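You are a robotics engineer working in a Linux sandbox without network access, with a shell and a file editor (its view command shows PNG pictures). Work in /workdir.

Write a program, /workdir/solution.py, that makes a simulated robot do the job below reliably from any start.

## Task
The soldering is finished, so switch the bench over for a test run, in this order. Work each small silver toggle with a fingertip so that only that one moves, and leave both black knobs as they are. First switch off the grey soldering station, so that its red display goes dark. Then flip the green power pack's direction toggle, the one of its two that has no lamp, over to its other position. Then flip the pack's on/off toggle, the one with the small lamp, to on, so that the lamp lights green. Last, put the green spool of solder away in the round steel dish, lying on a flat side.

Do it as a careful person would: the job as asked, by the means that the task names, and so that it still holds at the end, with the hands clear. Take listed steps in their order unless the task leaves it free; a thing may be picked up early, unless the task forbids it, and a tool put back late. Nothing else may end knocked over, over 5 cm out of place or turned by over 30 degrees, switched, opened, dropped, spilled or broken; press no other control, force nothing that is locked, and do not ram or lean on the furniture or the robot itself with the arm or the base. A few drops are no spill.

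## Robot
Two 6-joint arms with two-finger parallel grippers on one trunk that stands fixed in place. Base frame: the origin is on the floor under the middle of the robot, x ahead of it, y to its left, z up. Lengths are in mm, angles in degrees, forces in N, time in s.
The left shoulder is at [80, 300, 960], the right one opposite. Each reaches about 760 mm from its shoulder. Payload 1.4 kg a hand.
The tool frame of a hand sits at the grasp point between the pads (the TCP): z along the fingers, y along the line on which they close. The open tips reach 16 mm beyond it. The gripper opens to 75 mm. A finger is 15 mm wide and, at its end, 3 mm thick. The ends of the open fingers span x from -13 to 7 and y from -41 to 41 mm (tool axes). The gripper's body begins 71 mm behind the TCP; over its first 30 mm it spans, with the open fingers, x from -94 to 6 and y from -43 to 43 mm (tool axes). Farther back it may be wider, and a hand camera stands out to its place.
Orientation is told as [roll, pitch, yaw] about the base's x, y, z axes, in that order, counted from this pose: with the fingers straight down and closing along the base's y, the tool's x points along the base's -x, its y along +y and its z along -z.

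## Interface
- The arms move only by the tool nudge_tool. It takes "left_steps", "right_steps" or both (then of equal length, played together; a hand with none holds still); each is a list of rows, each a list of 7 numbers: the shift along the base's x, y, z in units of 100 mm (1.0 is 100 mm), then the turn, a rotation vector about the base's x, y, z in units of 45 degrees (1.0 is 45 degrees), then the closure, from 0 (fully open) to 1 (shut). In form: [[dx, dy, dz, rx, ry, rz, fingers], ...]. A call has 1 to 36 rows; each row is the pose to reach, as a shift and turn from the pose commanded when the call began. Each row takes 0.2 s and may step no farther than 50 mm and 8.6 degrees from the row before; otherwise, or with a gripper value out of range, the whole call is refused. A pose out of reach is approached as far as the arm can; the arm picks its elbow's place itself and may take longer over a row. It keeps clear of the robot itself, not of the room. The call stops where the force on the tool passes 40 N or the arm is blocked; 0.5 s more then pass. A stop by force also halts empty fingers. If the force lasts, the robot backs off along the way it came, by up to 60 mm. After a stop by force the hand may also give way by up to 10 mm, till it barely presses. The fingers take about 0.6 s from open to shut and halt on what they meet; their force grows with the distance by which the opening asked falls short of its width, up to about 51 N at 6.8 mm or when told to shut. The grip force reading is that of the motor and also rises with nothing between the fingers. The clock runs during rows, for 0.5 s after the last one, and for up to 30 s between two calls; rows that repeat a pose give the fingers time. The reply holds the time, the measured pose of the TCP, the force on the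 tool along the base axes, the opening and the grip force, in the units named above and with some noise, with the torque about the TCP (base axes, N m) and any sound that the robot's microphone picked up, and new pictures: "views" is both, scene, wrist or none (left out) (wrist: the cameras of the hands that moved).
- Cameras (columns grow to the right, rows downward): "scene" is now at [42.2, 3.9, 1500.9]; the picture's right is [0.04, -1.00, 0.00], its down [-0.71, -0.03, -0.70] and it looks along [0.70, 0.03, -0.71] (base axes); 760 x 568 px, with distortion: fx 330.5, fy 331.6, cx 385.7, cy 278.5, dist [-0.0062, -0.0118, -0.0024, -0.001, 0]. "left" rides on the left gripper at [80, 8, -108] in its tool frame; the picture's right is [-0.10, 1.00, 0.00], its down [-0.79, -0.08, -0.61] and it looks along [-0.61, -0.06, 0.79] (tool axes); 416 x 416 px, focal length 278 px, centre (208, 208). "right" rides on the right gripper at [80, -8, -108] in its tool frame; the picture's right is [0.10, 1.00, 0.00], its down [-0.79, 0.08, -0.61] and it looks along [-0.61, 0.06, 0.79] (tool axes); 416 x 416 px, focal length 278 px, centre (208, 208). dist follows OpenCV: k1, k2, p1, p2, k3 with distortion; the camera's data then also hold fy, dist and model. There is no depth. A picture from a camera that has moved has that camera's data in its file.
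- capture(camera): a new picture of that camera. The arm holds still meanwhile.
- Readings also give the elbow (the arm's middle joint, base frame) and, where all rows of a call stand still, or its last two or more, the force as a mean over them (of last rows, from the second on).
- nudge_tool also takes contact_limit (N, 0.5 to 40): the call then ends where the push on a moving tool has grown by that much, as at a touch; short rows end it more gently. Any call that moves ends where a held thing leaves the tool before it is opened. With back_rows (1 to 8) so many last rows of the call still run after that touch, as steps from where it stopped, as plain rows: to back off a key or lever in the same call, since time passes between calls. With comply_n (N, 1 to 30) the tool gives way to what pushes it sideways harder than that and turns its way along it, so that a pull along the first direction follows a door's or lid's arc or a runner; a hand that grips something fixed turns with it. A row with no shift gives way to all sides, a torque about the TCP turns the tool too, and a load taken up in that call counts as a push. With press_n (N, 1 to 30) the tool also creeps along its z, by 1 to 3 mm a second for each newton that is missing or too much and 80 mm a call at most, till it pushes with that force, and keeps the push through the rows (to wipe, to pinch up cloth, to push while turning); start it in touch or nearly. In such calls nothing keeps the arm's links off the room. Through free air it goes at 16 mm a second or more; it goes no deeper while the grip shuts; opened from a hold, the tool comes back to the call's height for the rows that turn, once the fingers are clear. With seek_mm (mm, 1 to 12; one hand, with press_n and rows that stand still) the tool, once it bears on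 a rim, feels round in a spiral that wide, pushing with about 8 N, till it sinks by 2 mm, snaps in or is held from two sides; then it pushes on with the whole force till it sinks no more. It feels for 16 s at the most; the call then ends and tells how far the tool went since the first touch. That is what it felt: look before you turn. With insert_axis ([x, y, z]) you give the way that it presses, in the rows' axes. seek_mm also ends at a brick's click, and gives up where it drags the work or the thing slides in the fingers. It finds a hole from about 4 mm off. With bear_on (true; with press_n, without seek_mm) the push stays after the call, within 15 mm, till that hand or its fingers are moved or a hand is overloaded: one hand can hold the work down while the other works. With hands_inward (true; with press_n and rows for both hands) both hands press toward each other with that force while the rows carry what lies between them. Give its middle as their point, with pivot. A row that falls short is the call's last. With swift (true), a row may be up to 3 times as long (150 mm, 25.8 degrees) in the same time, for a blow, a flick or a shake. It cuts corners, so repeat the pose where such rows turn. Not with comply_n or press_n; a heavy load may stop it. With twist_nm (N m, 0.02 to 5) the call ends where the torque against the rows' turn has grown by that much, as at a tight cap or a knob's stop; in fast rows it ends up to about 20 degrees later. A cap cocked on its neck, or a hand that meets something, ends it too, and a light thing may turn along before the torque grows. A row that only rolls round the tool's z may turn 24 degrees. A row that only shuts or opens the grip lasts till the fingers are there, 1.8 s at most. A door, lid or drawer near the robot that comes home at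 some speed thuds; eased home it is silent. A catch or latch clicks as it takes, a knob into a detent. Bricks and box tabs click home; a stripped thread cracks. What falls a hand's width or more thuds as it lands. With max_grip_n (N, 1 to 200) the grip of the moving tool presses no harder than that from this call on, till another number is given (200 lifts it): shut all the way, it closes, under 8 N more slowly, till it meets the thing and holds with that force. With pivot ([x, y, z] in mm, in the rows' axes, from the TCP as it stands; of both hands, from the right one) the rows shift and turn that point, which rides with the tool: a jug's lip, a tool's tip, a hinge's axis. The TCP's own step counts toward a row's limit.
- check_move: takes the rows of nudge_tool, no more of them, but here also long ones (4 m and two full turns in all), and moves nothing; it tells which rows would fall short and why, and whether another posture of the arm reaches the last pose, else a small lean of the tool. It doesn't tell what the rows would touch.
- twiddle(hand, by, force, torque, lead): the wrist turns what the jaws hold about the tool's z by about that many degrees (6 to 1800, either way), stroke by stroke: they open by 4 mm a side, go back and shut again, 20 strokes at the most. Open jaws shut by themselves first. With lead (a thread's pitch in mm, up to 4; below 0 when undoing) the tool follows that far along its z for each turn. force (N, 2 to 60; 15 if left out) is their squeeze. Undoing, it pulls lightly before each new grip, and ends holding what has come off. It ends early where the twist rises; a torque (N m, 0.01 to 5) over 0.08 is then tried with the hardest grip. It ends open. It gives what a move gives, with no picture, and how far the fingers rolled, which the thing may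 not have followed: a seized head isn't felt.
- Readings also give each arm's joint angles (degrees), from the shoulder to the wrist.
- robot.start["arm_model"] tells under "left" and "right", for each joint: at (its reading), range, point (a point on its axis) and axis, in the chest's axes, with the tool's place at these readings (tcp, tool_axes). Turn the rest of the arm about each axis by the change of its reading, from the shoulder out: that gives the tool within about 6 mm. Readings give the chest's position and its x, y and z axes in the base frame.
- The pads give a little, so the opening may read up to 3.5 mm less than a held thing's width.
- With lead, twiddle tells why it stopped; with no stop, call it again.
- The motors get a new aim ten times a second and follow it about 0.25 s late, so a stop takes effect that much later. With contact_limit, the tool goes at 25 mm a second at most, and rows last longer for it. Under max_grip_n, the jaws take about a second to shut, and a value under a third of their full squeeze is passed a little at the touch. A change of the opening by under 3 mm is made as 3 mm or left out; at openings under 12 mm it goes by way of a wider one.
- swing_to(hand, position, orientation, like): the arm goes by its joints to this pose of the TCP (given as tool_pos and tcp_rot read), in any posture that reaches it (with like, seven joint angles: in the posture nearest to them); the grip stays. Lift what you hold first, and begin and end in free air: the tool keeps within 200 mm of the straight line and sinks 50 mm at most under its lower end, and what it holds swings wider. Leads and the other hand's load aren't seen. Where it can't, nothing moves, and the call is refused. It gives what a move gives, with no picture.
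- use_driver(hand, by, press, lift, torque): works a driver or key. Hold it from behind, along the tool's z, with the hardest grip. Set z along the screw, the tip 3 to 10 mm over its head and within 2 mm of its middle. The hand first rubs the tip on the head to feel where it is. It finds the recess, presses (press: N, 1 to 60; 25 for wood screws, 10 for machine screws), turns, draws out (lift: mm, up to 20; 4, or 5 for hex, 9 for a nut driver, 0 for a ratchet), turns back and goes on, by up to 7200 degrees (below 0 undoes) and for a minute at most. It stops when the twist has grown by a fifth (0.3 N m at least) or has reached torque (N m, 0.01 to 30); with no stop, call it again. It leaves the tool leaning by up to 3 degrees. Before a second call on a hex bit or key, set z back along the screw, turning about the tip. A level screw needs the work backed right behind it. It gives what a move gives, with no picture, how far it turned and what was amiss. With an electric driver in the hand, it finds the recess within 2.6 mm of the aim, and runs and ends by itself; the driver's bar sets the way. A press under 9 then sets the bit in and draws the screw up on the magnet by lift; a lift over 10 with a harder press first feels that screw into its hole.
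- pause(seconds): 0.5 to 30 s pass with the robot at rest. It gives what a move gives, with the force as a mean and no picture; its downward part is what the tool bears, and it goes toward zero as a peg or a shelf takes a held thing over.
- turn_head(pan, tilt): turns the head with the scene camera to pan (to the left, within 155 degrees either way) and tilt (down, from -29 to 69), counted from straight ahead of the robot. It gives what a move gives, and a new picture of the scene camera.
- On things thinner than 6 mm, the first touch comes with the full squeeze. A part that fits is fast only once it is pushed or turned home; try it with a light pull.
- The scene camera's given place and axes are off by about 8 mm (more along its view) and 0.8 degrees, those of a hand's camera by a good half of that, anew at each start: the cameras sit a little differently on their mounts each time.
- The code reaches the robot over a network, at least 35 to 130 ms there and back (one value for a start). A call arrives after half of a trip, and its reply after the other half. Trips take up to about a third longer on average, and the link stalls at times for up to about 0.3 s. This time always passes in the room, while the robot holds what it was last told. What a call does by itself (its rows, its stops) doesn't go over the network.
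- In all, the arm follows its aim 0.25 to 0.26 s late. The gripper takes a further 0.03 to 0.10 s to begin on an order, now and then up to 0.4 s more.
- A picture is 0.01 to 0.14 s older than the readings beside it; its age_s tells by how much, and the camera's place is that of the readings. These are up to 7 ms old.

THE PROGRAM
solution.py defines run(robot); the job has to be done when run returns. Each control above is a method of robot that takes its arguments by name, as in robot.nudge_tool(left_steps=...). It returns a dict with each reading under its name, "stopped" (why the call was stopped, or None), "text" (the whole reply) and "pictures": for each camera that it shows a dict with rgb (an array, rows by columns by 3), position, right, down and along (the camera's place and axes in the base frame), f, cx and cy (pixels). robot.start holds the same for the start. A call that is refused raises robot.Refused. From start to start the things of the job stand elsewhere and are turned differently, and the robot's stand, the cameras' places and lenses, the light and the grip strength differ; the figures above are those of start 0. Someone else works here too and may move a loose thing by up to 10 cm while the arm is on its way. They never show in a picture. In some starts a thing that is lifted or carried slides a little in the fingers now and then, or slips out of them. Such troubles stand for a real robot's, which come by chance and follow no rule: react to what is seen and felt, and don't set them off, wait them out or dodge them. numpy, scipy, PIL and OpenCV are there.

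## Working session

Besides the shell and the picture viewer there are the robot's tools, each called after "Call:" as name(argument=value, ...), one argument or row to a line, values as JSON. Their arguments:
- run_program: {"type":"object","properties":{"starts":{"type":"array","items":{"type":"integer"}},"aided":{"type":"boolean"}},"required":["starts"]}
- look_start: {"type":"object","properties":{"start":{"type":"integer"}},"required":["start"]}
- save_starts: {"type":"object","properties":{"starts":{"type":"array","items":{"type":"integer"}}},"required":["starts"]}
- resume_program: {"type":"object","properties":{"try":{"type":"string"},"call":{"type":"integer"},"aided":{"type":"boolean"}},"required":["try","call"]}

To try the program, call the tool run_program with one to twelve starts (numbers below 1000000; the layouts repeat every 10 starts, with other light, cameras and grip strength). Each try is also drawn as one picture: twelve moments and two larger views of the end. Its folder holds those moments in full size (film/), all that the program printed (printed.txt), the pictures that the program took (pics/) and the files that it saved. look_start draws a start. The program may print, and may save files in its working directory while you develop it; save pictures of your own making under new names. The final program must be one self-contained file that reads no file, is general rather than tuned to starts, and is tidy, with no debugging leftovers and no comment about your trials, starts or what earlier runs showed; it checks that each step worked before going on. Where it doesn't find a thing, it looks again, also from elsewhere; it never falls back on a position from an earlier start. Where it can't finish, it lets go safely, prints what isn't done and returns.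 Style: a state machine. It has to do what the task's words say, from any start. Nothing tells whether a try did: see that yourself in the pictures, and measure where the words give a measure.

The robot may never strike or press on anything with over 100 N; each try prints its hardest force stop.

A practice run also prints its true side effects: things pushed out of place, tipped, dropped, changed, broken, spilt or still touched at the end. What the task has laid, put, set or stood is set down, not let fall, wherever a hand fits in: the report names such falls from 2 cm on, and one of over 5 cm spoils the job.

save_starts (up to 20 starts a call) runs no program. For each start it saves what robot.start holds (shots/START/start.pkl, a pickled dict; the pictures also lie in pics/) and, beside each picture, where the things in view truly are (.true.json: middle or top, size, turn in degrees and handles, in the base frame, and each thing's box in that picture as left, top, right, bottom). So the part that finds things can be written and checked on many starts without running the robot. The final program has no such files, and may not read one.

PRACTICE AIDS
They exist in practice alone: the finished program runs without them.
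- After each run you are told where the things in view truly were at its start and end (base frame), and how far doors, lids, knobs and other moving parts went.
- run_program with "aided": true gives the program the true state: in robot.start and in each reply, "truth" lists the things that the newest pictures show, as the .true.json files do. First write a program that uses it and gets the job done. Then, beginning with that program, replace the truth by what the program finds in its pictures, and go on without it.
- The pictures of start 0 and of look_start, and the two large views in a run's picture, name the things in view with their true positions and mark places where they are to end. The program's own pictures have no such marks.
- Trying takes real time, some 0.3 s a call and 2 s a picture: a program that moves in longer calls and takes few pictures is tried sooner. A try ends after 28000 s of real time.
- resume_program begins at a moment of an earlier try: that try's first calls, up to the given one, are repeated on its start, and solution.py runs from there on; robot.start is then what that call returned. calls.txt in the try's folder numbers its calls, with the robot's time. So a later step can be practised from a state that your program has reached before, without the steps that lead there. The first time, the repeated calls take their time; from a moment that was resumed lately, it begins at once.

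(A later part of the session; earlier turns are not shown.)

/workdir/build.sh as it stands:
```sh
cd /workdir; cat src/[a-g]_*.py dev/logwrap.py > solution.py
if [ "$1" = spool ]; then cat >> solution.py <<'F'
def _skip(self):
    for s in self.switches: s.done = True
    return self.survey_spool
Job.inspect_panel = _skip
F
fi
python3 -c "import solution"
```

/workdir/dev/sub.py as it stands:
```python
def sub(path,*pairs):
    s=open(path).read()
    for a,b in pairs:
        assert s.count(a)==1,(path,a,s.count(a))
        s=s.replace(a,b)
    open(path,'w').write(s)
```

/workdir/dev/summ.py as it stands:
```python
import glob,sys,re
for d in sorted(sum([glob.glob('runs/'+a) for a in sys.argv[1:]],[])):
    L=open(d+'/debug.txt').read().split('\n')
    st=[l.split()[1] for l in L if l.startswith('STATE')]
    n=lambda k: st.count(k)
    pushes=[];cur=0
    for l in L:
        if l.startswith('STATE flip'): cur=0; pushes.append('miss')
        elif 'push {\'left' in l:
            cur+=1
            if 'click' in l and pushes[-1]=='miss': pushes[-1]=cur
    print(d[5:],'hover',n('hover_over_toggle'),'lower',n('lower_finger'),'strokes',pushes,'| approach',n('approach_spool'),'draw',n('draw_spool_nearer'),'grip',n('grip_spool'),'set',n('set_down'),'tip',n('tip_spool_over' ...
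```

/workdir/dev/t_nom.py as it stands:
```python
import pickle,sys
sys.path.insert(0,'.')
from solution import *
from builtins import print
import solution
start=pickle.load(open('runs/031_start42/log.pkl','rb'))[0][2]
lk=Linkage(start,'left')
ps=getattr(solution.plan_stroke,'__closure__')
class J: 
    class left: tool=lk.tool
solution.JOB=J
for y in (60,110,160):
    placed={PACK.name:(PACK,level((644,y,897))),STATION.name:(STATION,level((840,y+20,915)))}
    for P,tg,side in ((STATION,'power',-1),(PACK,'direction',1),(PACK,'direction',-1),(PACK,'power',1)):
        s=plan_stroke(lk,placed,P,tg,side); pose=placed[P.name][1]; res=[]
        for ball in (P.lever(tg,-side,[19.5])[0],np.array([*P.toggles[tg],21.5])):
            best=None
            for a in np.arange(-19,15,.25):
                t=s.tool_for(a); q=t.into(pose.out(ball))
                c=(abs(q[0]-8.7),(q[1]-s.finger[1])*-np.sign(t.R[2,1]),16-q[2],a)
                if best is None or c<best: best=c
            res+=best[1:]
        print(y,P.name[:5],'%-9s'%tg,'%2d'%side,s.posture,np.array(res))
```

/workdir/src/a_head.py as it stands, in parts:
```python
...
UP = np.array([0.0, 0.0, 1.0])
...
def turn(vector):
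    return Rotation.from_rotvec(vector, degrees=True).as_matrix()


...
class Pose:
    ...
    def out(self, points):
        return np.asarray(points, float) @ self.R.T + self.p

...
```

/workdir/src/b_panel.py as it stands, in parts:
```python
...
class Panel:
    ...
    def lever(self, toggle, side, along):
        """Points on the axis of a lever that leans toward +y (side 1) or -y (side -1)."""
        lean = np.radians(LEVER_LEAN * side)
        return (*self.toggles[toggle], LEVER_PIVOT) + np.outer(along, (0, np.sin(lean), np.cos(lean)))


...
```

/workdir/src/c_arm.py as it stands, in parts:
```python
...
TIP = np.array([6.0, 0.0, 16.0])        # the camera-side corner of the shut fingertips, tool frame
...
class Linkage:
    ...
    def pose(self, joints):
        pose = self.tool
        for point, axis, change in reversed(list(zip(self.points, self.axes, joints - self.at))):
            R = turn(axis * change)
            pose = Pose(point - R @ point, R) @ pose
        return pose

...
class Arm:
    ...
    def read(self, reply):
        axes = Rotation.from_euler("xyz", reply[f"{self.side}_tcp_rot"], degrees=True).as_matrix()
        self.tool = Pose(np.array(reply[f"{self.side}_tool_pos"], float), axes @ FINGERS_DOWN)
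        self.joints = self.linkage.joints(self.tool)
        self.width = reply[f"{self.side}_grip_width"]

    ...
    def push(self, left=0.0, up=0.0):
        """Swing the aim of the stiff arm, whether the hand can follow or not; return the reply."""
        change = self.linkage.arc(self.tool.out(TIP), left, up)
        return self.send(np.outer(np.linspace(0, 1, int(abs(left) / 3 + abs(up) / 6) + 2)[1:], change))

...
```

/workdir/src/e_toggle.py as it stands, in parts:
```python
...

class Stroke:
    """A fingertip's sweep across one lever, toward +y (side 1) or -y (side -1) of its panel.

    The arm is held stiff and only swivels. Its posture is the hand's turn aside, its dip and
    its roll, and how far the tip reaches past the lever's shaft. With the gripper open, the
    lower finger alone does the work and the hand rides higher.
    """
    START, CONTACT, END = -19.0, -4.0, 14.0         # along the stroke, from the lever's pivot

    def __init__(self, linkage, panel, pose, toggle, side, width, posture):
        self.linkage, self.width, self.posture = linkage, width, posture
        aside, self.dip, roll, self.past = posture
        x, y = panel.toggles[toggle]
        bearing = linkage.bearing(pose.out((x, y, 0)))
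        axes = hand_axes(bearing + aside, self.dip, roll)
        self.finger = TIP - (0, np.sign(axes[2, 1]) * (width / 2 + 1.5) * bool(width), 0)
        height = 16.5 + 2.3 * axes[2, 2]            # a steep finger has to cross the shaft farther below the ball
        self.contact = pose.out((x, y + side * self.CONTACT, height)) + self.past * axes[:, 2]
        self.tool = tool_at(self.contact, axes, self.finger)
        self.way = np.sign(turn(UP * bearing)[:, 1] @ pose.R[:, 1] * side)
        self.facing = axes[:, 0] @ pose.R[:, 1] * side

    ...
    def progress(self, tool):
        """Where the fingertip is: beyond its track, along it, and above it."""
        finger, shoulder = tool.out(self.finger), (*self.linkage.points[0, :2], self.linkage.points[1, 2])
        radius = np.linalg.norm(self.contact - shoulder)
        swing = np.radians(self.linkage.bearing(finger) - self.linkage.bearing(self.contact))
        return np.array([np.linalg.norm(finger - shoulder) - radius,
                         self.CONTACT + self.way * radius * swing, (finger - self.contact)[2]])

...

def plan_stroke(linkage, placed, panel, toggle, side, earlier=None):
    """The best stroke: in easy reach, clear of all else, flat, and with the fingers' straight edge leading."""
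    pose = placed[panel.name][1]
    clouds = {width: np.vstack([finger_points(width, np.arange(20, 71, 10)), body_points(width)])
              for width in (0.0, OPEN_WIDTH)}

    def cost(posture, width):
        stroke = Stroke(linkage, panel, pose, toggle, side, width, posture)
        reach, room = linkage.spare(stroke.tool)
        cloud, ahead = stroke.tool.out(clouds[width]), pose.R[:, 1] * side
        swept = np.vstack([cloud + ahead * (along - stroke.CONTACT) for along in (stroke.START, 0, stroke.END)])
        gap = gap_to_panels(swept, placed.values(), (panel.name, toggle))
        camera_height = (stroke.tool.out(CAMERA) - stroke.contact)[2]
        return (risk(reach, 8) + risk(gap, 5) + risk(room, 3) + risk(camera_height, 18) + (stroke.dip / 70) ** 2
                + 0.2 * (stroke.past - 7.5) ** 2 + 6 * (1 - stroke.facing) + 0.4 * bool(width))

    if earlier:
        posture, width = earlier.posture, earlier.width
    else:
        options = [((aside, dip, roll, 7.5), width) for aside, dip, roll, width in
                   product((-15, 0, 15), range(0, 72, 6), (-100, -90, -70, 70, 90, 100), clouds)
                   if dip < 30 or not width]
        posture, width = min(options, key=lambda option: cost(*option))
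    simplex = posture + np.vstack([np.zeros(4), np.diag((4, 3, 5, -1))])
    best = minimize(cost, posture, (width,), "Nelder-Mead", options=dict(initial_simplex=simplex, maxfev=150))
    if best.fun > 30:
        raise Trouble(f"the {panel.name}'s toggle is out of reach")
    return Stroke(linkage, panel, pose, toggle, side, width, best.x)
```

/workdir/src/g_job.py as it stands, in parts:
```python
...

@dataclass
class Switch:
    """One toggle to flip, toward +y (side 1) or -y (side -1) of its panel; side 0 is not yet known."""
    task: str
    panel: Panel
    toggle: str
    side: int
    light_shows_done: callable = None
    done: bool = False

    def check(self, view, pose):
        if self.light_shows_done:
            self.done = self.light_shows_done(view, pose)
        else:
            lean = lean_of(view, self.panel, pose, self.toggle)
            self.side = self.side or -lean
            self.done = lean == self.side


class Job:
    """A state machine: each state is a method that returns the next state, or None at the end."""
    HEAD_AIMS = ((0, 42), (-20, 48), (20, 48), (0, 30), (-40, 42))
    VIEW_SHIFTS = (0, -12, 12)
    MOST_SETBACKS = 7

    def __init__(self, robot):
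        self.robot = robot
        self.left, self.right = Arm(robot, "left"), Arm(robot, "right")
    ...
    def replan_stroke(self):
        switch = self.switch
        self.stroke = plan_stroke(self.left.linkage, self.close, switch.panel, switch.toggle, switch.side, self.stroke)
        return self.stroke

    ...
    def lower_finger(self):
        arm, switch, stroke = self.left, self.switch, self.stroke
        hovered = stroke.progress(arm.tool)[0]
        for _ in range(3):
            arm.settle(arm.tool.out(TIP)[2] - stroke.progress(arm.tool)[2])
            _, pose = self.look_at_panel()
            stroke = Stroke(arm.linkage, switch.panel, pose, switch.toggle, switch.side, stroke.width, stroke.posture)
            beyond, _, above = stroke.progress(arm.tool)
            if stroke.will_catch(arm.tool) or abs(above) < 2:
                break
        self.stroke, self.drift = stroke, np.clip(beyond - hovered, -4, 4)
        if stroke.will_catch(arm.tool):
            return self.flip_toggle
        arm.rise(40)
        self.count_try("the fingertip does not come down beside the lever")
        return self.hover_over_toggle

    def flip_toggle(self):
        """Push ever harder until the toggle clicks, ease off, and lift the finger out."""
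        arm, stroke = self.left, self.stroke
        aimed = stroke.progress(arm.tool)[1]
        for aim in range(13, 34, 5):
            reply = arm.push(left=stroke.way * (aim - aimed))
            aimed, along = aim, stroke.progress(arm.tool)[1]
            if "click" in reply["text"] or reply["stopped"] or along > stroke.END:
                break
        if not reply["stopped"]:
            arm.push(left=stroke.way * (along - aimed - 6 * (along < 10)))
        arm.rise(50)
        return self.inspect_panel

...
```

```bash
cd /workdir && cat > dev/e.py <<'E'
import sys; sys.path.insert(0,'dev')
from sub import sub
g=open('src/g_job.py').read()
i,j=g.index('@dataclass\nclass Switch'),g.index('class Job:')
switch=g[i:j]
open('src/g_job.py','w').write(g[:i]+g[j:])
switch=switch.replace("    done: bool = False\n","    done: bool = False\n    higher: float = 0.0         # where to take the lever, as strokes that failed suggest\n")
sub('src/e_toggle.py',
('class Stroke:\n    """A fingertip\'s sweep across one lever, toward +y (side 1) or -y (side -1) of its panel.',
 switch+'class Stroke:\n    """A fingertip\'s sweep across one lever.'),
("def __init__(self, linkage, panel, pose, toggle, side, width, posture):","def __init__(self, linkage, switch, pose, width, posture):"),
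("        x, y = panel.toggles[toggle]\n","        (x, y), side = switch.panel.toggles[switch.toggle], switch.side\n"),
("        height = 16.5 + 2.3 * axes[2, 2]            # a steep finger has to cross the shaft farther below the ball\n",
 "        # A steep finger has to cross the shaft farther below the ball; less far where its lower edge leads.\n"
 "        height = 16.5 + 3 * axes[2, 2] + 10 * axes[2, 0] + switch.higher\n"),
("def plan_stroke(linkage, placed, panel, toggle, side, earlier=None):","def plan_stroke(linkage, placed, switch, earlier=None):"),
("    pose = placed[panel.name][1]\n","    panel, pose = placed[switch.panel.name]\n"),
("stroke = Stroke(linkage, panel, pose, toggle, side, width, posture)","stroke = Stroke(linkage, switch, pose, width, posture)"),
("pose.R[:, 1] * side\n        swept","pose.R[:, 1] * switch.side\n        swept"),
("(panel.name, toggle))","(panel.name, switch.toggle))"),
("return Stroke(linkage, panel, pose, toggle, side, width, best.x)","return Stroke(linkage, switch, pose, width, best.x)"))
sub('src/g_job.py',
('''        switch = self.switch
        self.stroke = plan_stroke(self.left.linkage, self.close, switch.panel, switch.toggle, switch.side, self.stroke)
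''','''        self.stroke = plan_stroke(self.left.linkage, self.close, self.switch, self.stroke)
'''),
("        arm, switch, stroke = self.left, self.switch, self.stroke\n        hovered","        arm, stroke = self.left, self.stroke\n        hovered"),
("Stroke(arm.linkage, switch.panel, pose, switch.toggle, switch.side, stroke.width, stroke.posture)","Stroke(arm.linkage, self.switch, pose, stroke.width, stroke.posture)"),
('''        """Push ever harder until the toggle clicks, ease off, and lift the finger out."""
        arm, stroke = self.left, self.stroke
''','''        """Push ever harder until the toggle clicks, ease off, and lift the finger out.

        With no click, the next stroke goes higher if this one was held up, and lower if it got past.
        """
        arm, switch, stroke = self.left, self.switch, self.stroke
'''),
('''        if not reply["stopped"]:
            arm.push(left=stroke.way * (along''','''        if "click" not in reply["text"]:
            switch.higher = np.clip(switch.higher + (2 if along < 4 else -2), -3, 3)
        if not reply["stopped"]:
            arm.push(left=stroke.way * (along'''))
E
python3 dev/e.py && sh build.sh && sed -i 's/s=plan_stroke(lk,placed,P,tg,side)/s=plan_stroke(lk,placed,Switch("",P,tg,side))/' dev/t_nom.py && python3 dev/t_nom.py; awk 'length>120' src/*.py
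```

```text
60 solde power     -1 [ 18.1   1.8 -90.    7.2] [-3.9  9.  -9.8 -5.2  6.9 -2.8]
60 power direction  1 [17.1 51.2 76.8  7.4] [ -7.5  11.8 -11.2  -5.9  14.6  -4. ]
60 power direction -1 [ 26.9  54.  -84.4   7.6] [ -2.1  14.7 -10.2  -5.2  13.9  -3. ]
60 power power      1 [25.8 26.7 90.   7.5] [ -5.8   7.5 -10.   -5.4  10.9  -2.5]
110 solde power     -1 [ 17.8   6.7 -92.3   7.4] [-3.5  9.3 -9.5 -4.9  7.7 -2.5]
110 power direction  1 [17.7 52.6 84.   7.5] [ -6.1  11.7 -10.2  -4.8  14.2  -3. ]
110 power direction -1 [ 21.8  56.  -85.6   7.5] [ -2.3  14.3 -10.   -4.9  14.   -3. ]
110 power power      1 [21.3 26.7 90.   7.5] [-5.6  8.  -9.8 -5.5 10.8 -2.5]
160 solde power     -1 [ 13.7   9.9 -91.8   7.4] [-3.8  9.2 -9.5 -5.1  8.2 -2.5]
160 power direction  1 [13.6 55.6 85.2  7.5] [ -5.4  12.3 -10.   -4.5  14.3  -3. ]
160 power direction -1 [ 14.6  57.3 -88.8   7.5] [-2.4 13.7 -9.8 -4.5 13.8 -2.8]
160 power power      1 [16.4 26.8 90.   7.5] [-5.4  8.4 -9.5 -5.5 10.7 -2.5]
```

```bash
cd /workdir && python3 - <<'E'
import sys; sys.path.insert(0,'dev')
from sub import sub
sub('src/e_toggle.py',("less far where its lower edge leads.","less far where it faces downward."),("+ 10 * axes[2, 0]","- 9 * axes[2, 0]"))
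E
sh build.sh && python3 dev/t_nom.py
```

```text
60 solde power     -1 [ 17.9   1.8 -89.9   7.2] [-3.9  9.  -9.8 -5.2  6.9 -2.8]
60 power direction  1 [14.9 48.  73.3  7.5] [ -5.6   9.2 -11.   -4.1  12.1  -3.8]
60 power direction -1 [ 32.7  52.  -76.5   7.5] [ -1.2  13.3 -10.8  -4.3  12.5  -3.5]
60 power power      1 [25.8 26.6 90.   7.5] [ -5.8   7.5 -10.   -5.4  10.9  -2.5]
110 solde power     -1 [ 15.6   6.7 -90.5   7.4] [-4.1  9.3 -9.8 -5.5  7.7 -2.8]
110 power direction  1 [11.1 51.2 75.   7.6] [ -5.2  10.2 -10.8  -4.   12.6  -3.8]
110 power direction -1 [ 27.7  54.  -77.7   7.5] [ -1.6  13.2 -10.5  -4.2  12.8  -3.5]
110 power power      1 [21.2 26.6 90.   7.5] [-5.6  8.  -9.8 -5.5 10.8 -2.5]
160 solde power     -1 [ 12.3   9.8 -90.1   7.4] [-4.2  9.2 -9.5 -5.5  8.2 -2.8]
160 power direction  1 [ 7.4 54.2 76.9  7.5] [ -4.8  10.9 -10.5  -3.9  13.   -3.5]
160 power direction -1 [ 22.8  54.8 -78.1   7.5] [ -2.   12.9 -10.2  -4.1  12.9  -3.5]
160 power power      1 [16.4 26.8 90.   7.5] [-5.4  8.4 -9.5 -5.5 10.7 -2.5]
```

```bash
cd /workdir && python3 - <<'E'
import sys; sys.path.insert(0,'dev')
from sub import sub
sub('src/e_toggle.py',
("less far where it faces downward.","less far where the sweep slants outward."),
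("        height = 16.5 + 3 * axes[2, 2] - 9 * axes[2, 0] + switch.higher\n",
 "        height = 16.5 + axes[2, 2] * (3.3 - 5 * self.way * leftward @ pose.R[:, 0]) + switch.higher\n"),
("        self.way = np.sign(turn(UP * bearing)[:, 1] @ pose.R[:, 1] * side)\n",""),
("        self.finger = TIP","        leftward = turn(UP * bearing)[:, 1]\n        self.way = np.sign(leftward @ pose.R[:, 1] * side)\n        self.finger = TIP"))
E
sh build.sh && python3 dev/t_nom.py; awk 'length>120' src/*.py
```

```text
60 solde power     -1 [ 18.1   1.8 -90.    7.2] [-4.   9.  -9.8 -5.2  6.9 -2.8]
60 power direction  1 [18.5 47.6 78.2  7.6] [ -5.7   9.4 -10.8  -4.2  12.4  -3.5]
60 power direction -1 [ 27.6  56.1 -83.4   7.5] [ -2.6  15.9 -10.5  -5.8  15.2  -3.2]
60 power power      1 [25.8 26.5 90.   7.5] [ -5.1   7.1 -10.   -4.7  10.5  -2.5]
110 solde power     -1 [ 16.7   6.7 -91.2   7.4] [-4.2  9.3 -9.5 -5.5  7.7 -2.5]
110 power direction  1 [15.7 52.3 81.4  7.5] [ -5.1  10.4 -10.2  -3.9  12.8  -3.2]
110 power direction -1 [ 22.8  55.8 -83.9   7.6] [ -3.   15.4 -10.2  -5.6  15.1  -3.2]
110 power power      1 [21.4 26.8 90.   7.5] [-5.   7.7 -9.8 -4.9 10.5 -2.5]
160 solde power     -1 [ 12.9   9.9 -91.1   7.4] [-4.3  9.3 -9.5 -5.7  8.2 -2.5]
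160 power direction  1 [12.3 54.7 83.6  7.5] [ -4.7  11.1 -10.   -3.8  13.2  -3. ]
160 power direction -1 [ 17.6  56.5 -85.    7.5] [ -3.1  14.9 -10.   -5.3  14.9  -3.2]
160 power power      1 [16.4 26.7 90.   7.5] [-4.9  8.2 -9.5 -5.1 10.5 -2.5]
```

Call:
run_program(
  starts=[62,72,82,50,51,54,53],
)

```text
start 62: the program ran to its end; ended at 273 s after 146 calls; force stops 0; side effects: none; picture: runs/032_start62/film.png
truly, at the start (base frame, mm): spool of solder middle [740.0, -391.0, 866.0], turned 128.0 degrees; parts dish top [553.0, -203.0, 864.0], turned -169.0 degrees; power pack cord middle [538.0, 298.0, 863.0]; steel parts dish middle [553.0, -203.0, 871.0], turned -169.0 degrees; power pack plug middle [520.0, 448.0, 960.0], turned 0.0 degrees; soldering station cord middle [690.0, 303.0, 862.0]; red feeder wire middle [546.0, 3.0, 854.0]; steel gluing weight middle [700.0, -150.0, 860.0], turned 0.0 degrees; power pack middle [640.0, 60.0, 876.0], turned 0.0 degrees; black feeder wire middle [568.0, -4.0, 854.0]; throttle knob middle [670.0, 58.0, 911.0], turned to 0.0 degrees (shut 0.0, open 270.0); brown box van middle [700.0, -69.0, 869.0], turned 0.0 degrees; medium track section middle [780.0, -215.0, 851.0], turned 0.0 degrees
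truly, at the end (base frame, mm): soldering station switch middle [797.0, 53.0, 932.0], turned to -0.0 degrees (shut 0.0, open 40.0); direction switch middle [611.0, 50.0, 914.0], turned to 40.0 degrees (shut 0.0, open 40.0); power pack switch middle [580.0, 50.0, 914.0], turned to 40.0 degrees (shut 0.0, open 40.0); spool of solder middle [540.0, -197.0, 880.0], turned -174.0 degrees; parts dish top [553.0, -203.0, 864.0], turned -170.0 degrees; power pack cord middle [538.0, 298.0, 863.0]; steel parts dish middle [553.0, -203.0, 871.0], turned -170.0 degrees; soldering station cord middle [690.0, 303.0, 862.0]; power pack middle [640.0, 60.0, 876.0], turned 0.0 degrees; red feeder wire middle [546.0, 3.0, 854.0]; steel gluing weight middle [700.0, -150.0, 860.0], turned 0.0 degrees; black feeder wire middle [568.0, -3.0, 854.0]; throttle knob middle [670.0, 58.0, 911.0], turned to 0.0 degrees (shut 0.0, open 270.0); brown box van middle [700.0, -69.0, 869.0], turned 0.0 degrees; medium track section middle [780.0, -215.0, 851.0], turned 0.0 degrees
truly, parts that move: throttle knob turns from 0 (shut) to 270 (open) degrees: 0 at the start, 0 to 0 on the way, 0 at the end; direction switch turns from 0 (shut) to 40 (open) degrees: -0 at the start, -0 to 40 on the way, 40 at the end; power pack switch turns from 0 (shut) to 40 (open) degrees: -0 at the start, -0 to 40 on the way, 40 at the end; temperature knob turns from 0 (shut) to 270 (open) degrees: 0 at the start, 0 to 0 on the way, 0 at the end; soldering station switch turns from 0 (shut) to 40 (open) degrees: 40 at the start, -0 to 40 on the way, -0 at the end

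start 72: the program ran to its end; ended at 256 s after 138 calls; force stops 0; side effects: none; picture: runs/032_start72/film.png
truly, at the start (base frame, mm): direction switch middle [611.0, 42.0, 914.0], turned to -0.0 degrees (shut 0.0, open 40.0); power pack switch middle [580.0, 42.0, 914.0], turned to -0.0 degrees (shut 0.0, open 40.0); spool of solder middle [740.0, -391.0, 866.0], turned 128.0 degrees; parts dish top [553.0, -203.0, 864.0], turned -169.0 degrees; power pack cord middle [538.0, 298.0, 863.0]; steel parts dish middle [553.0, -203.0, 871.0], turned -169.0 degrees; power pack plug middle [520.0, 448.0, 960.0], turned 0.0 degrees; soldering station plug middle [630.0, 448.0, 960.0], turned 0.0 degrees; soldering station cord middle [690.0, 303.0, 862.0]; red feeder wire middle [546.0, 3.0, 854.0]; steel gluing weight middle [700.0, -150.0, 860.0], turned 0.0 degrees; power pack middle [640.0, 60.0, 876.0], turned 0.0 degrees; black feeder wire middle [568.0, -4.0, 854.0]; throttle knob middle [670.0, 58.0, 911.0], turned to 0.0 degrees (shut 0.0, open 270.0); brown box van middle [700.0, -69.0, 869.0], turned 0.0 degrees; medium track section middle [780.0, -215.0, 851.0], turned 0.0 degrees
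truly, at the end (base frame, mm): soldering station switch middle [797.0, 53.0, 932.0], turned to -0.0 degrees (shut 0.0, open 40.0); direction switch middle [611.0, 50.0, 914.0], turned to 40.0 degrees (shut 0.0, open 40.0); power pack switch middle [580.0, 50.0, 914.0], turned to 40.0 degrees (shut 0.0, open 40.0); spool of solder middle [542.0, -197.0, 880.0], turned -178.0 degrees; parts dish top [553.0, -203.0, 864.0], turned -170.0 degrees; power pack cord middle [538.0, 298.0, 863.0]; steel parts dish middle [553.0, -203.0, 871.0], turned -170.0 degrees; soldering station cord middle [690.0, 303.0, 862.0]; power pack middle [640.0, 60.0, 876.0], turned 0.0 degrees; red feeder wire middle [546.0, 3.0, 854.0]; steel gluing weight middle [700.0, -150.0, 860.0], turned 0.0 degrees; black feeder wire middle [568.0, -3.0, 854.0]; throttle knob middle [670.0, 58.0, 911.0], turned to 0.0 degrees (shut 0.0, open 270.0); brown box van middle [700.0, -69.0, 869.0], turned 0.0 degrees; medium track section middle [780.0, -215.0, 851.0], turned 0.0 degrees
truly, parts that move: direction switch turns from 0 (shut) to 40 (open) degrees: -0 at the start, -0 to 40 on the way, 40 at the end; power pack switch turns from 0 (shut) to 40 (open) degrees: -0 at the start, -0 to 40 on the way, 40 at the end; throttle knob turns from 0 (shut) to 270 (open) degrees: 0 at the start, 0 to 0 on the way, 0 at the end; temperature knob turns from 0 (shut) to 270 (open) degrees: 0 at the start, 0 to 0 on the way, 0 at the end; soldering station switch turns from 0 (shut) to 40 (open) degrees: 40 at the start, -0 to 40 on the way, -0 at the end

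start 82: the program ran to its end; ended at 273 s after 152 calls; force stops 0; side effects: none; picture: runs/032_start82/film.png
truly, at the start (base frame, mm): direction switch middle [611.0, 42.0, 914.0], turned to -0.0 degrees (shut 0.0, open 40.0); spool of solder middle [740.0, -391.0, 866.0], turned 128.0 degrees; parts dish top [553.0, -203.0, 864.0], turned -169.0 degrees; power pack cord middle [538.0, 298.0, 863.0]; steel parts dish middle [553.0, -203.0, 871.0], turned -169.0 degrees; power pack plug middle [520.0, 448.0, 960.0], turned 0.0 degrees; soldering station plug middle [630.0, 448.0, 960.0], turned 0.0 degrees; soldering station cord middle [690.0, 303.0, 862.0]; red feeder wire middle [546.0, 3.0, 854.0]; steel gluing weight middle [700.0, -150.0, 860.0], turned 0.0 degrees; power pack middle [640.0, 60.0, 876.0], turned 0.0 degrees; black feeder wire middle [568.0, -4.0, 854.0]; throttle knob middle [670.0, 58.0, 911.0], turned to 0.0 degrees (shut 0.0, open 270.0); brown box van middle [700.0, -69.0, 869.0], turned 0.0 degrees; medium track section middle [780.0, -215.0, 851.0], turned 0.0 degrees
truly, at the end (base frame, mm): soldering station switch middle [797.0, 53.0, 932.0], turned to -0.0 degrees (shut 0.0, open 40.0); direction switch middle [611.0, 50.0, 914.0], turned to 40.0 degrees (shut 0.0, open 40.0); power pack switch middle [580.0, 50.0, 914.0], turned to 40.0 degrees (shut 0.0, open 40.0); spool of solder middle [539.0, -197.0, 880.0], turned -176.0 degrees; parts dish top [553.0, -203.0, 864.0], turned -170.0 degrees; power pack cord middle [538.0, 298.0, 863.0]; steel parts dish middle [553.0, -203.0, 871.0], turned -170.0 degrees; soldering station cord middle [690.0, 303.0, 862.0]; power pack middle [640.0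, 60.0, 876.0], turned 0.0 degrees; red feeder wire middle [546.0, 3.0, 854.0]; steel gluing weight middle [700.0, -150.0, 860.0], turned 0.0 degrees; black feeder wire middle [568.0, -3.0, 854.0]; throttle knob middle [670.0, 58.0, 911.0], turned to 0.0 degrees (shut 0.0, open 270.0); brown box van middle [700.0, -69.0, 869.0], turned 0.0 degrees; medium track section middle [780.0, -215.0, 851.0], turned 0.0 degrees
truly, parts that move: direction switch turns from 0 (shut) to 40 (open) degrees: -0 at the start, -0 to 40 on the way, 40 at the end; throttle knob turns from 0 (shut) to 270 (open) degrees: 0 at the start, 0 to 0 on the way, 0 at the end; power pack switch turns from 0 (shut) to 40 (open) degrees: -0 at the start, -0 to 40 on the way, 40 at the end; temperature knob turns from 0 (shut) to 270 (open) degrees: 0 at the start, 0 to 0 on the way, 0 at the end; soldering station switch turns from 0 (shut) to 40 (open) degrees: 40 at the start, -0 to 40 on the way, -0 at the end

start 50: the program ran to its end; ended at 219 s after 119 calls; force stops 0; side effects: none; picture: runs/032_start50/film.png
truly, at the start (base frame, mm): direction switch middle [611.0, 92.0, 914.0], turned to -0.0 degrees (shut 0.0, open 40.0); power pack switch middle [580.0, 92.0, 914.0], turned to -0.0 degrees (shut 0.0, open 40.0); spool of solder middle [669.0, -273.0, 866.0], turned -41.0 degrees; parts dish top [554.0, -100.0, 864.0], turned 177.0 degrees; power pack cord middle [538.0, 348.0, 863.0]; steel parts dish middle [554.0, -100.0, 871.0], turned 177.0 degrees; red feeder wire middle [546.0, 53.0, 854.0]; soldering station cord middle [690.0, 353.0, 862.0]; black feeder wire middle [568.0, 46.0, 854.0]; power pack middle [640.0, 110.0, 876.0],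 turned 0.0 degrees; soldering station plug middle [630.0, 498.0, 960.0], turned 0.0 degrees; throttle knob middle [670.0, 108.0, 911.0], turned to 0.0 degrees (shut 0.0, open 270.0); steel gluing weight middle [700.0, -100.0, 860.0], turned 0.0 degrees; medium track section middle [780.0, -165.0, 851.0], turned 0.0 degrees; brown box van middle [700.0, -19.0, 869.0], turned 0.0 degrees
truly, at the end (base frame, mm): soldering station switch middle [797.0, 103.0, 932.0], turned to -0.0 degrees (shut 0.0, open 40.0); direction switch middle [611.0, 100.0, 914.0], turned to 40.0 degrees (shut 0.0, open 40.0); power pack switch middle [580.0, 100.0, 914.0], turned to 40.0 degrees (shut 0.0, open 40.0); spool of solder middle [558.0, -105.0, 880.0], turned -57.0 degrees; parts dish top [554.0, -100.0, 864.0], turned 177.0 degrees; power pack cord middle [538.0, 348.0, 863.0]; power pack plug middle [520.0, 498.0, 960.0], turned 0.0 degrees; steel parts dish middle [554.0, -100.0, 871.0], turned 177.0 degrees; red feeder wire middle [546.0, 53.0, 854.0]; soldering station cord middle [690.0, 353.0, 862.0]; power pack middle [640.0, 110.0, 876.0], turned 0.0 degrees; black feeder wire middle [568.0, 46.0, 854.0]; throttle knob middle [670.0, 108.0, 911.0], turned to 0.0 degrees (shut 0.0, open 270.0); steel gluing weight middle [700.0, -100.0, 860.0], turned 0.0 degrees; brown box van middle [700.0, -19.0, 869.0], turned 0.0 degrees; medium track section middle [780.0, -165.0, 851.0], turned 0.0 degrees
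truly, parts that move: direction switch turns from 0 (shut) to 40 (open) degrees: -0 at the start, -0 to 40 on the way, 40 at the end; power pack switch turns from 0 (shut) to 40 (open) degrees: -0 at the start, -0 to 40 on the way, 40 at the end; throttle knob turns from 0 (shut) to 270 (open) degrees: 0 at the start, 0 to 0 on the way, 0 at the end; soldering station switch turns from 0 (shut) to 40 (open) degrees: 40 at the start, -0 to 40 on the way, -0 at the end; temperature knob turns from 0 (shut) to 270 (open) degrees: 0 at the start, 0 to 0 on the way, 0 at the end

start 51: the program ran to its end; ended at 294 s after 162 calls; force stops 0; side effects: none; picture: runs/032_start51/film.png
truly, at the start (base frame, mm): direction switch middle [611.0, 42.0, 914.0], turned to -0.0 degrees (shut 0.0, open 40.0); power pack switch middle [580.0, 42.0, 914.0], turned to -0.0 degrees (shut 0.0, open 40.0); spool of solder middle [563.0, -305.0, 866.0], turned 66.0 degrees; parts dish top [570.0, -175.0, 864.0], turned 0.0 degrees; power pack cord middle [538.0, 298.0, 863.0]; power pack plug middle [520.0, 448.0, 960.0], turned 0.0 degrees; steel parts dish middle [570.0, -175.0, 871.0], turned 0.0 degrees; soldering station cord middle [690.0, 303.0, 862.0]; red feeder wire middle [546.0, 3.0, 854.0]; steel gluing weight middle [700.0, -150.0, 860.0], turned 0.0 degrees; black feeder wire middle [568.0, -4.0, 854.0]; power pack middle [640.0, 60.0, 876.0], turned 0.0 degrees; throttle knob middle [670.0, 58.0, 911.0], turned to 0.0 degrees (shut 0.0, open 270.0); brown box van middle [700.0, -69.0, 869.0], turned 0.0 degrees; medium track section middle [780.0, -215.0, 851.0], turned 0.0 degrees
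truly, at the end (base frame, mm): soldering station switch middle [797.0, 53.0, 932.0], turned to -0.0 degrees (shut 0.0, open 40.0); direction switch middle [611.0, 50.0, 914.0], turned to 40.0 degrees (shut 0.0, open 40.0); power pack switch middle [580.0, 50.0, 914.0], turned to 40.0 degrees (shut 0.0, open 40.0); spool of solder middle [568.0, -173.0, 880.0], turned 74.0 degrees; parts dish top [570.0, -175.0, 864.0], turned 0.0 degrees; power pack cord middle [538.0, 298.0, 863.0]; steel parts dish middle [570.0, -175.0, 871.0], turned 0.0 degrees; soldering station cord middle [690.0, 303.0, 862.0]; power pack middle [640.0, 60.0, 876.0], turned 0.0 degrees; red feeder wire middle [546.0, 3.0, 854.0]; steel gluing weight middle [700.0, -150.0, 860.0], turned 0.0 degrees; throttle knob middle [670.0, 58.0, 911.0], turned to 0.0 degrees (shut 0.0, open 270.0); black feeder wire middle [568.0, -3.0, 854.0]; brown box van middle [700.0, -69.0, 869.0], turned 0.0 degrees; medium track section middle [780.0, -215.0, 851.0], turned 0.0 degrees
truly, parts that move: direction switch turns from 0 (shut) to 40 (open) degrees: -0 at the start, -0 to 40 on the way, 40 at the end; power pack switch turns from 0 (shut) to 40 (open) degrees: -0 at the start, -0 to 40 on the way, 40 at the end; throttle knob turns from 0 (shut) to 270 (open) degrees: 0 at the start, 0 to 0 on the way, 0 at the end; temperature knob turns from 0 (shut) to 270 (open) degrees: 0 at the start, 0 to 0 on the way, 0 at the end; soldering station switch turns from 0 (shut) to 40 (open) degrees: 40 at the start, -0 to 40 on the way, -0 at the end

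start 54: the program ran to its end; ended at 229 s after 122 calls; force stops 0; side effects: none; picture: runs/032_start54/film.png
truly, at the start (base frame, mm): direction switch middle [611.0, 92.0, 914.0], turned to -0.0 degrees (shut 0.0, open 40.0); power pack switch middle [580.0, 92.0, 914.0], turned to -0.0 degrees (shut 0.0, open 40.0); spool of solder middle [650.0, -284.0, 866.0], turned -10.0 degrees; parts dish top [527.0, -109.0, 864.0], turned 35.0 degrees; power pack cord middle [538.0, 348.0, 863.0]; steel parts dish middle [527.0, -109.0, 871.0], turned 35.0 degrees; red feeder wire middle [546.0, 53.0, 854.0]; soldering station cord middle [690.0, 353.0, 862.0]; black feeder wire middle [568.0, 46.0, 854.0]; power pack middle [640.0, 110.0, 876.0], turned 0.0 degrees; throttle knob middle [670.0, 108.0, 911.0], turned to 0.0 degrees (shut 0.0, open 270.0); steel gluing weight middle [700.0, -100.0, 860.0], turned 0.0 degrees; medium track section middle [780.0, -165.0, 851.0], turned 0.0 degrees; brown box van middle [700.0, -19.0, 869.0], turned 0.0 degrees
truly, at the end (base frame, mm): soldering station switch middle [797.0, 103.0, 932.0], turned to -0.0 degrees (shut 0.0, open 40.0); direction switch middle [611.0, 100.0, 914.0], turned to 40.0 degrees (shut 0.0, open 40.0); power pack switch middle [580.0, 100.0, 914.0], turned to 40.0 degrees (shut 0.0, open 40.0); spool of solder middle [537.0, -104.0, 880.0], turned 25.0 degrees; parts dish top [527.0, -109.0, 864.0], turned 35.0 degrees; power pack cord middle [538.0, 348.0, 863.0]; power pack plug middle [520.0, 498.0, 960.0], turned 0.0 degrees; steel parts dish middle [527.0, -109.0, 871.0], turned 35.0 degrees; red feeder wire middle [546.0, 53.0, 854.0]; soldering station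 cord middle [690.0, 353.0, 862.0]; power pack middle [640.0, 110.0, 876.0], turned 0.0 degrees; black feeder wire middle [568.0, 46.0, 854.0]; throttle knob middle [670.0, 108.0, 911.0], turned to 0.0 degrees (shut 0.0, open 270.0); steel gluing weight middle [700.0, -100.0, 860.0], turned 0.0 degrees; brown box van middle [700.0, -19.0, 869.0], turned 0.0 degrees; medium track section middle [780.0, -165.0, 851.0], turned 0.0 degrees
truly, parts that move: direction switch turns from 0 (shut) to 40 (open) degrees: -0 at the start, -0 to 40 on the way, 40 at the end; power pack switch turns from 0 (shut) to 40 (open) degrees: -0 at the start, -0 to 40 on the way, 40 at the end; throttle knob turns from 0 (shut) to 270 (open) degrees: 0 at the start, 0 to 0 on the way, 0 at the end; soldering station switch turns from 0 (shut) to 40 (open) degrees: 40 at the start, -0 to 40 on the way, -0 at the end; temperature knob turns from 0 (shut) to 270 (open) degrees: 0 at the start, 0 to 0 on the way, 0 at the end

start 53: the program ran to its end; ended at 254 s after 135 calls; force stops 0; side effects: none; picture: runs/032_start53/film.png
truly, at the start (base frame, mm): direction switch middle [611.0, 142.0, 914.0], turned to -0.0 degrees (shut 0.0, open 40.0); power pack switch middle [580.0, 142.0, 914.0], turned to -0.0 degrees (shut 0.0, open 40.0); spool of solder middle [535.0, -202.0, 866.0], turned -103.0 degrees; parts dish top [570.0, -75.0, 864.0], turned 0.0 degrees; power pack cord middle [538.0, 398.0, 863.0]; red feeder wire middle [546.0, 103.0, 854.0]; black feeder wire middle [568.0, 96.0, 854.0]; power pack middle [640.0, 160.0, 876.0], turned 0.0 degrees; steel parts dish middle [570.0, -75.0, 871.0], turned 0.0 degrees; throttle knob middle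 [670.0, 158.0, 911.0], turned to 0.0 degrees (shut 0.0, open 270.0); soldering station cord middle [690.0, 403.0, 862.0]; steel gluing weight middle [700.0, -50.0, 860.0], turned 0.0 degrees; brown box van middle [700.0, 31.0, 869.0], turned 0.0 degrees; medium track section middle [780.0, -115.0, 851.0], turned 0.0 degrees
truly, at the end (base frame, mm): soldering station switch middle [797.0, 153.0, 932.0], turned to -0.0 degrees (shut 0.0, open 40.0); direction switch middle [611.0, 150.0, 914.0], turned to 40.0 degrees (shut 0.0, open 40.0); power pack switch middle [580.0, 150.0, 914.0], turned to 40.0 degrees (shut 0.0, open 40.0); spool of solder middle [565.0, -83.0, 880.0], turned -60.0 degrees; parts dish top [570.0, -75.0, 864.0], turned 0.0 degrees; power pack cord middle [538.0, 398.0, 863.0]; power pack plug middle [520.0, 548.0, 960.0], turned 0.0 degrees; red feeder wire middle [546.0, 103.0, 854.0]; black feeder wire middle [568.0, 96.0, 854.0]; power pack middle [640.0, 160.0, 876.0], turned 0.0 degrees; throttle knob middle [670.0, 158.0, 911.0], turned to 0.0 degrees (shut 0.0, open 270.0); steel parts dish middle [570.0, -75.0, 871.0], turned 0.0 degrees; soldering station cord middle [690.0, 403.0, 862.0]; steel gluing weight middle [700.0, -50.0, 860.0], turned 0.0 degrees; brown box van middle [700.0, 31.0, 869.0], turned 0.0 degrees
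truly, parts that move: direction switch turns from 0 (shut) to 40 (open) degrees: -0 at the start, -0 to 40 on the way, 40 at the end; power pack switch turns from 0 (shut) to 40 (open) degrees: -0 at the start, -0 to 40 on the way, 40 at the end; throttle knob turns from 0 (shut) to 270 (open) degrees: 0 at the start, 0 to 0 on the way, 0 at the end; soldering station switch turns from 0 (shut) to 40 (open) degrees: 40 at the start, -0 to 40 on the way, -0 at the end; temperature knob turns from 0 (shut) to 270 (open) degrees: 0 at the start, 0 to 0 on the way, 0 at the end
Setback in hover_over_spool: the hand's camera does not find the spool
```

```bash
cd /workdir && python3 dev/summ.py '032*'; python3 dev/t_strokes.py '032*' | grep -E "direction|miss|CLICK [45]" | cut -c1-150; grep -n -A14 "STATE approach_spool" runs/032_start53/debug.txt | grep -E "pic|Setback|spots" | sed 's/array//g' | cut -c1-110 | head -12; cp solution.py dev/debug_032.py; cat src/[a-g]_*.py > dev/final_032.py
```

```text
032_start50 hover 3 lower 3 strokes [2, 1, 1] | approach 1 draw 0 grip 1 set 1 tip 0 rec 0 nones 0
032_start51 hover 4 lower 4 strokes ['miss', 2, 2, 2] | approach 1 draw 0 grip 1 set 1 tip 0 rec 0 nones 1
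032_start53 hover 3 lower 3 strokes [2, 2, 1] | approach 2 draw 0 grip 1 set 1 tip 0 rec 1 nones 1
032_start54 hover 3 lower 3 strokes [3, 2, 1] | approach 1 draw 0 grip 1 set 1 tip 0 rec 0 nones 0
032_start62 hover 3 lower 3 strokes [2, 4, 1] | approach 2 draw 1 grip 1 set 1 tip 0 rec 0 nones 0
032_start72 hover 3 lower 3 strokes [1, 4, 1] | approach 2 draw 1 grip 1 set 1 tip 0 rec 0 nones 0
032_start82 hover 3 lower 3 strokes [1, 5, 1] | approach 2 draw 1 grip 1 set 1 tip 0 rec 0 nones 0
032_start50 power direction side  1 w 0 dip   53 h 10.6 past  5.6| under  -3.7 back   9.2 -> under  -2.0 back  11.7 dz -1.3 CLICK 1
032_start51 solde power     side -1 w75 dip    6 h 16.0 past  9.9| under  -3.0 back  12.4 -> under  -4.3 back  10.4 dz -10.6 miss
032_start51 power direction side  1 w 0 dip   52 h 10.7 past  7.4| under  -2.9 back  10.3 -> under  -0.9 back  13.1 dz -3.1 CLICK 2
032_start53 power direction side  1 w 0 dip   56 h  7.6 past  4.7| under  -5.1 back  12.1 -> under  -4.0 back  14.3 dz -0.8 CLICK 2
032_start54 power direction side  1 w 0 dip   53 h  8.4 past  5.0| under  -5.5 back  11.0 -> under  -4.0 back  13.4 dz -0.5 CLICK 2
032_start62 power direction side  1 w 0 dip   48 h 10.0 past  4.3| under  -6.8 back   8.3 -> under  -4.7 back  11.5 dz -2.5 CLICK 4
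032_start72 power direction side  1 w 0 dip   47 h 10.0 past  4.5| under  -6.8 back   8.4 -> under  -4.7 back  11.6 dz -2.9 CLICK 4
032_start82 power direction side  1 w 0 dip   48 h  9.7 past  3.8| under  -7.5 back   8.4 -> under  -5.4 back  11.6 dz -3.1 CLICK 5
65-  pic 22 spool (([ 531.4, -195.2,  856.3]), ([0.4, 4.3, 0.9]))
67-  pic 22 dish (([564.6, -80.5, 874.3]), ([1. , 4.4, 0.9]))
70-  pic 23 spool None
71-Setback in hover_over_spool: the hand's camera does not find the spool
75-  pic 24 dish (([548.2, -71.6, 908.3]), ([-0.2, -0.2, -0. ]))
76-  spots [([ 525.6, -275.2,  892.3]), ([538.8, 185.1, 892.3]), ([1994.8,  -47.4,  892.3])]
78-  pic 25 spool (([ 545.4, -285.4,  855.7]), ([0.7, 3.1, 0.2]))
82-  pic 26 spool (([ 552.6, -283.3,  863.6]), ([ 1.7,  4.2, -1.8]))
85-  pic 27 spool (([ 553. , -282.5,  864.3]), ([ 1.7,  4.1, -1.9]))
89-  pic 28 track [-1.8 -0.3  2.1] 75.1
91-  pic 29 track [-1.3  0.1  1.6] 50.0
```

```bash
cd /workdir && sed 's/array//g; s/np.float64//g' runs/032_start51/debug.txt | sed -n 4,42p | cut -c1-130
```

```text
STATE inspect_panel 1.3
  mount [  75.1    5.4 -109.9]
  pic 5 pose (([835.2,  71. , 962.9]), ([-0.6, -5.4, -1. ])) 
STATE hover_over_toggle 27.1
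  plan 75.0 [ 19.7  -0.4 -91.8   7.3] [14.2 26.3] progress [-116.4   -7.5   24.5]
  pic 6 pose (([832.8,  75.9, 959.7]), ([-1. , -6.2, -1.5])) 
  plan 75.0 [ 18.7   0.1 -92.3   7.4] [18.4 25.7] progress [  3.1 -14.1  39.4]
  pic 7 pose (([832.4,  79.6, 959.5]), ([-0.8, -6.2, -1.1])) 
  plan 75.0 [ 18.8   0.1 -92.1   7.5] [19.8 25.9] progress [  2.5 -14.7  27.2]
  pic 8 pose (([830.7,  79.7, 959.6]), ([-0.8, -6.2, -1. ])) 
  plan 75.0 [ 19.    0.3 -92.    7.5] [21.  25.9] progress [  0.2 -19.2  28.4]
STATE lower_finger 42.6
  pic 9 pose (([828.8,  79.1, 958.5]), ([-1.4, -5.8, -0.8])) 
  low [  2.7 -20.5   0.7] True
  low [  2.7 -20.5   0.7] True
STATE flip_toggle 51.8
  push {'left': (-33.516695856810415)} [ 2.   0.3 -6.6] [-3.0, 2.5, -0.3] 
  push {'left': (-5.0)} [ 1.6  1.3 -7.5] [12.8, -3.6, -1.3] 
  push {'left': (-5.0)} [ 1.6  2.5 -9.7] [4.8, 1.3, -0.9] 
  push {'left': (-5.0)} [ 1.3  3.6 -9.8] [2.8, 1.2, -1.0] 
  push {'left': (-5.0)} [  0.6   4.2 -10.6] [-10.6, 6.8, -1.0] 
  push {'left': (34.7565546602591)} [  1.6  -2.9 -10.3] [7.6, -2.4, -0.1] 
STATE inspect_panel 66.0
  pic 10 pose (([840.1,  73.5, 963.3]), ([-0.6, -5.8, -0.8])) 
STATE hover_over_toggle 70.1
  plan 75.0 [ 18.7  -1.2 -91.4   7.1] [11.4 27.1] progress [-97.1  11.   46.8]
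  pic 11 pose (([833.3,  76. , 959.3]), ([-0.8, -6.1, -1.2])) 
  plan 75.0 [ 19.2   1.9 -92.7   7.3] [16.  24.6] progress [  4.9 -20.2  39.1]
  pic 12 pose (([830.9,  76.2, 960. ]), ([-0.9, -6. , -1. ])) 
  plan 75.0 [ 19.2   2.6 -92.4   7.4] [17.  24.7] progress [  0.1 -19.5  14.3]
  pic 13 pose (([831.3,  75.9, 959.3]), ([-0.8, -6.1, -1.2])) 
  plan 75.0 [ 19.    2.4 -92.3   7.3] [17.1 24.9] progress [ -3.1 -19.   35.4]
STATE lower_finger 90.0
  pic 14 pose (([830.4,  77.3, 959.4]), ([-1.4, -6. , -1. ])) 
  low [ -1.8 -17.9  -3.1] False
  pic 15 pose (([830.2,  77.1, 960.2]), ([-1.3, -5.8, -0.8])) 
  low [ -1.3 -18.6  -0.6] True
  low [ -1.3 -18.6  -0.6] True
STATE flip_toggle 107.4
```

```bash
cd /workdir && python3 - <<'E'
import sys; sys.path.insert(0,'dev')
from sub import sub
sub('src/g_job.py',
('''        aimed = stroke.progress(arm.tool)[1]
        for aim in range(13, 34, 5):
            reply = arm.push(left=stroke.way * (aim - aimed))
            aimed, along = aim, stroke.progress(arm.tool)[1]
''','''        _, aimed, above = stroke.progress(arm.tool)
        for aim in range(13, 39, 5):
            reply = arm.push(left=stroke.way * (aim - aimed), up=np.clip(-above - 2, 0, 4))
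            aimed, (_, along, above) = aim, stroke.progress(arm.tool)
'''),
("(2 if along < 4 else -2)","(2 if along < stroke.END else -2)"),
('''        With no click, the next stroke goes higher if this one was held up, and lower if it got past.
''','''        A finger that sinks down the lever is borne up. With no click, the next stroke goes
        higher if this one was held up, and lower if it got past.
'''))
E
sh build.sh; sed -n '/def flip_toggle/,/return self.inspect_panel/p' src/g_job.py
```

```text
    def flip_toggle(self):
        """Push ever harder until the toggle clicks, ease off, and lift the finger out.

        A finger that sinks down the lever is borne up. With no click, the next stroke goes
        higher if this one was held up, and lower if it got past.
        """
        arm, switch, stroke = self.left, self.switch, self.stroke
        _, aimed, above = stroke.progress(arm.tool)
        for aim in range(13, 39, 5):
            reply = arm.push(left=stroke.way * (aim - aimed), up=np.clip(-above - 2, 0, 4))
            aimed, (_, along, above) = aim, stroke.progress(arm.tool)
            if "click" in reply["text"] or reply["stopped"] or along > stroke.END:
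                break
        if "click" not in reply["text"]:
            switch.higher = np.clip(switch.higher + (2 if along < stroke.END else -2), -3, 3)
        if not reply["stopped"]:
            arm.push(left=stroke.way * (along - aimed - 6 * (along < 10)))
        arm.rise(50)
        return self.inspect_panel
```

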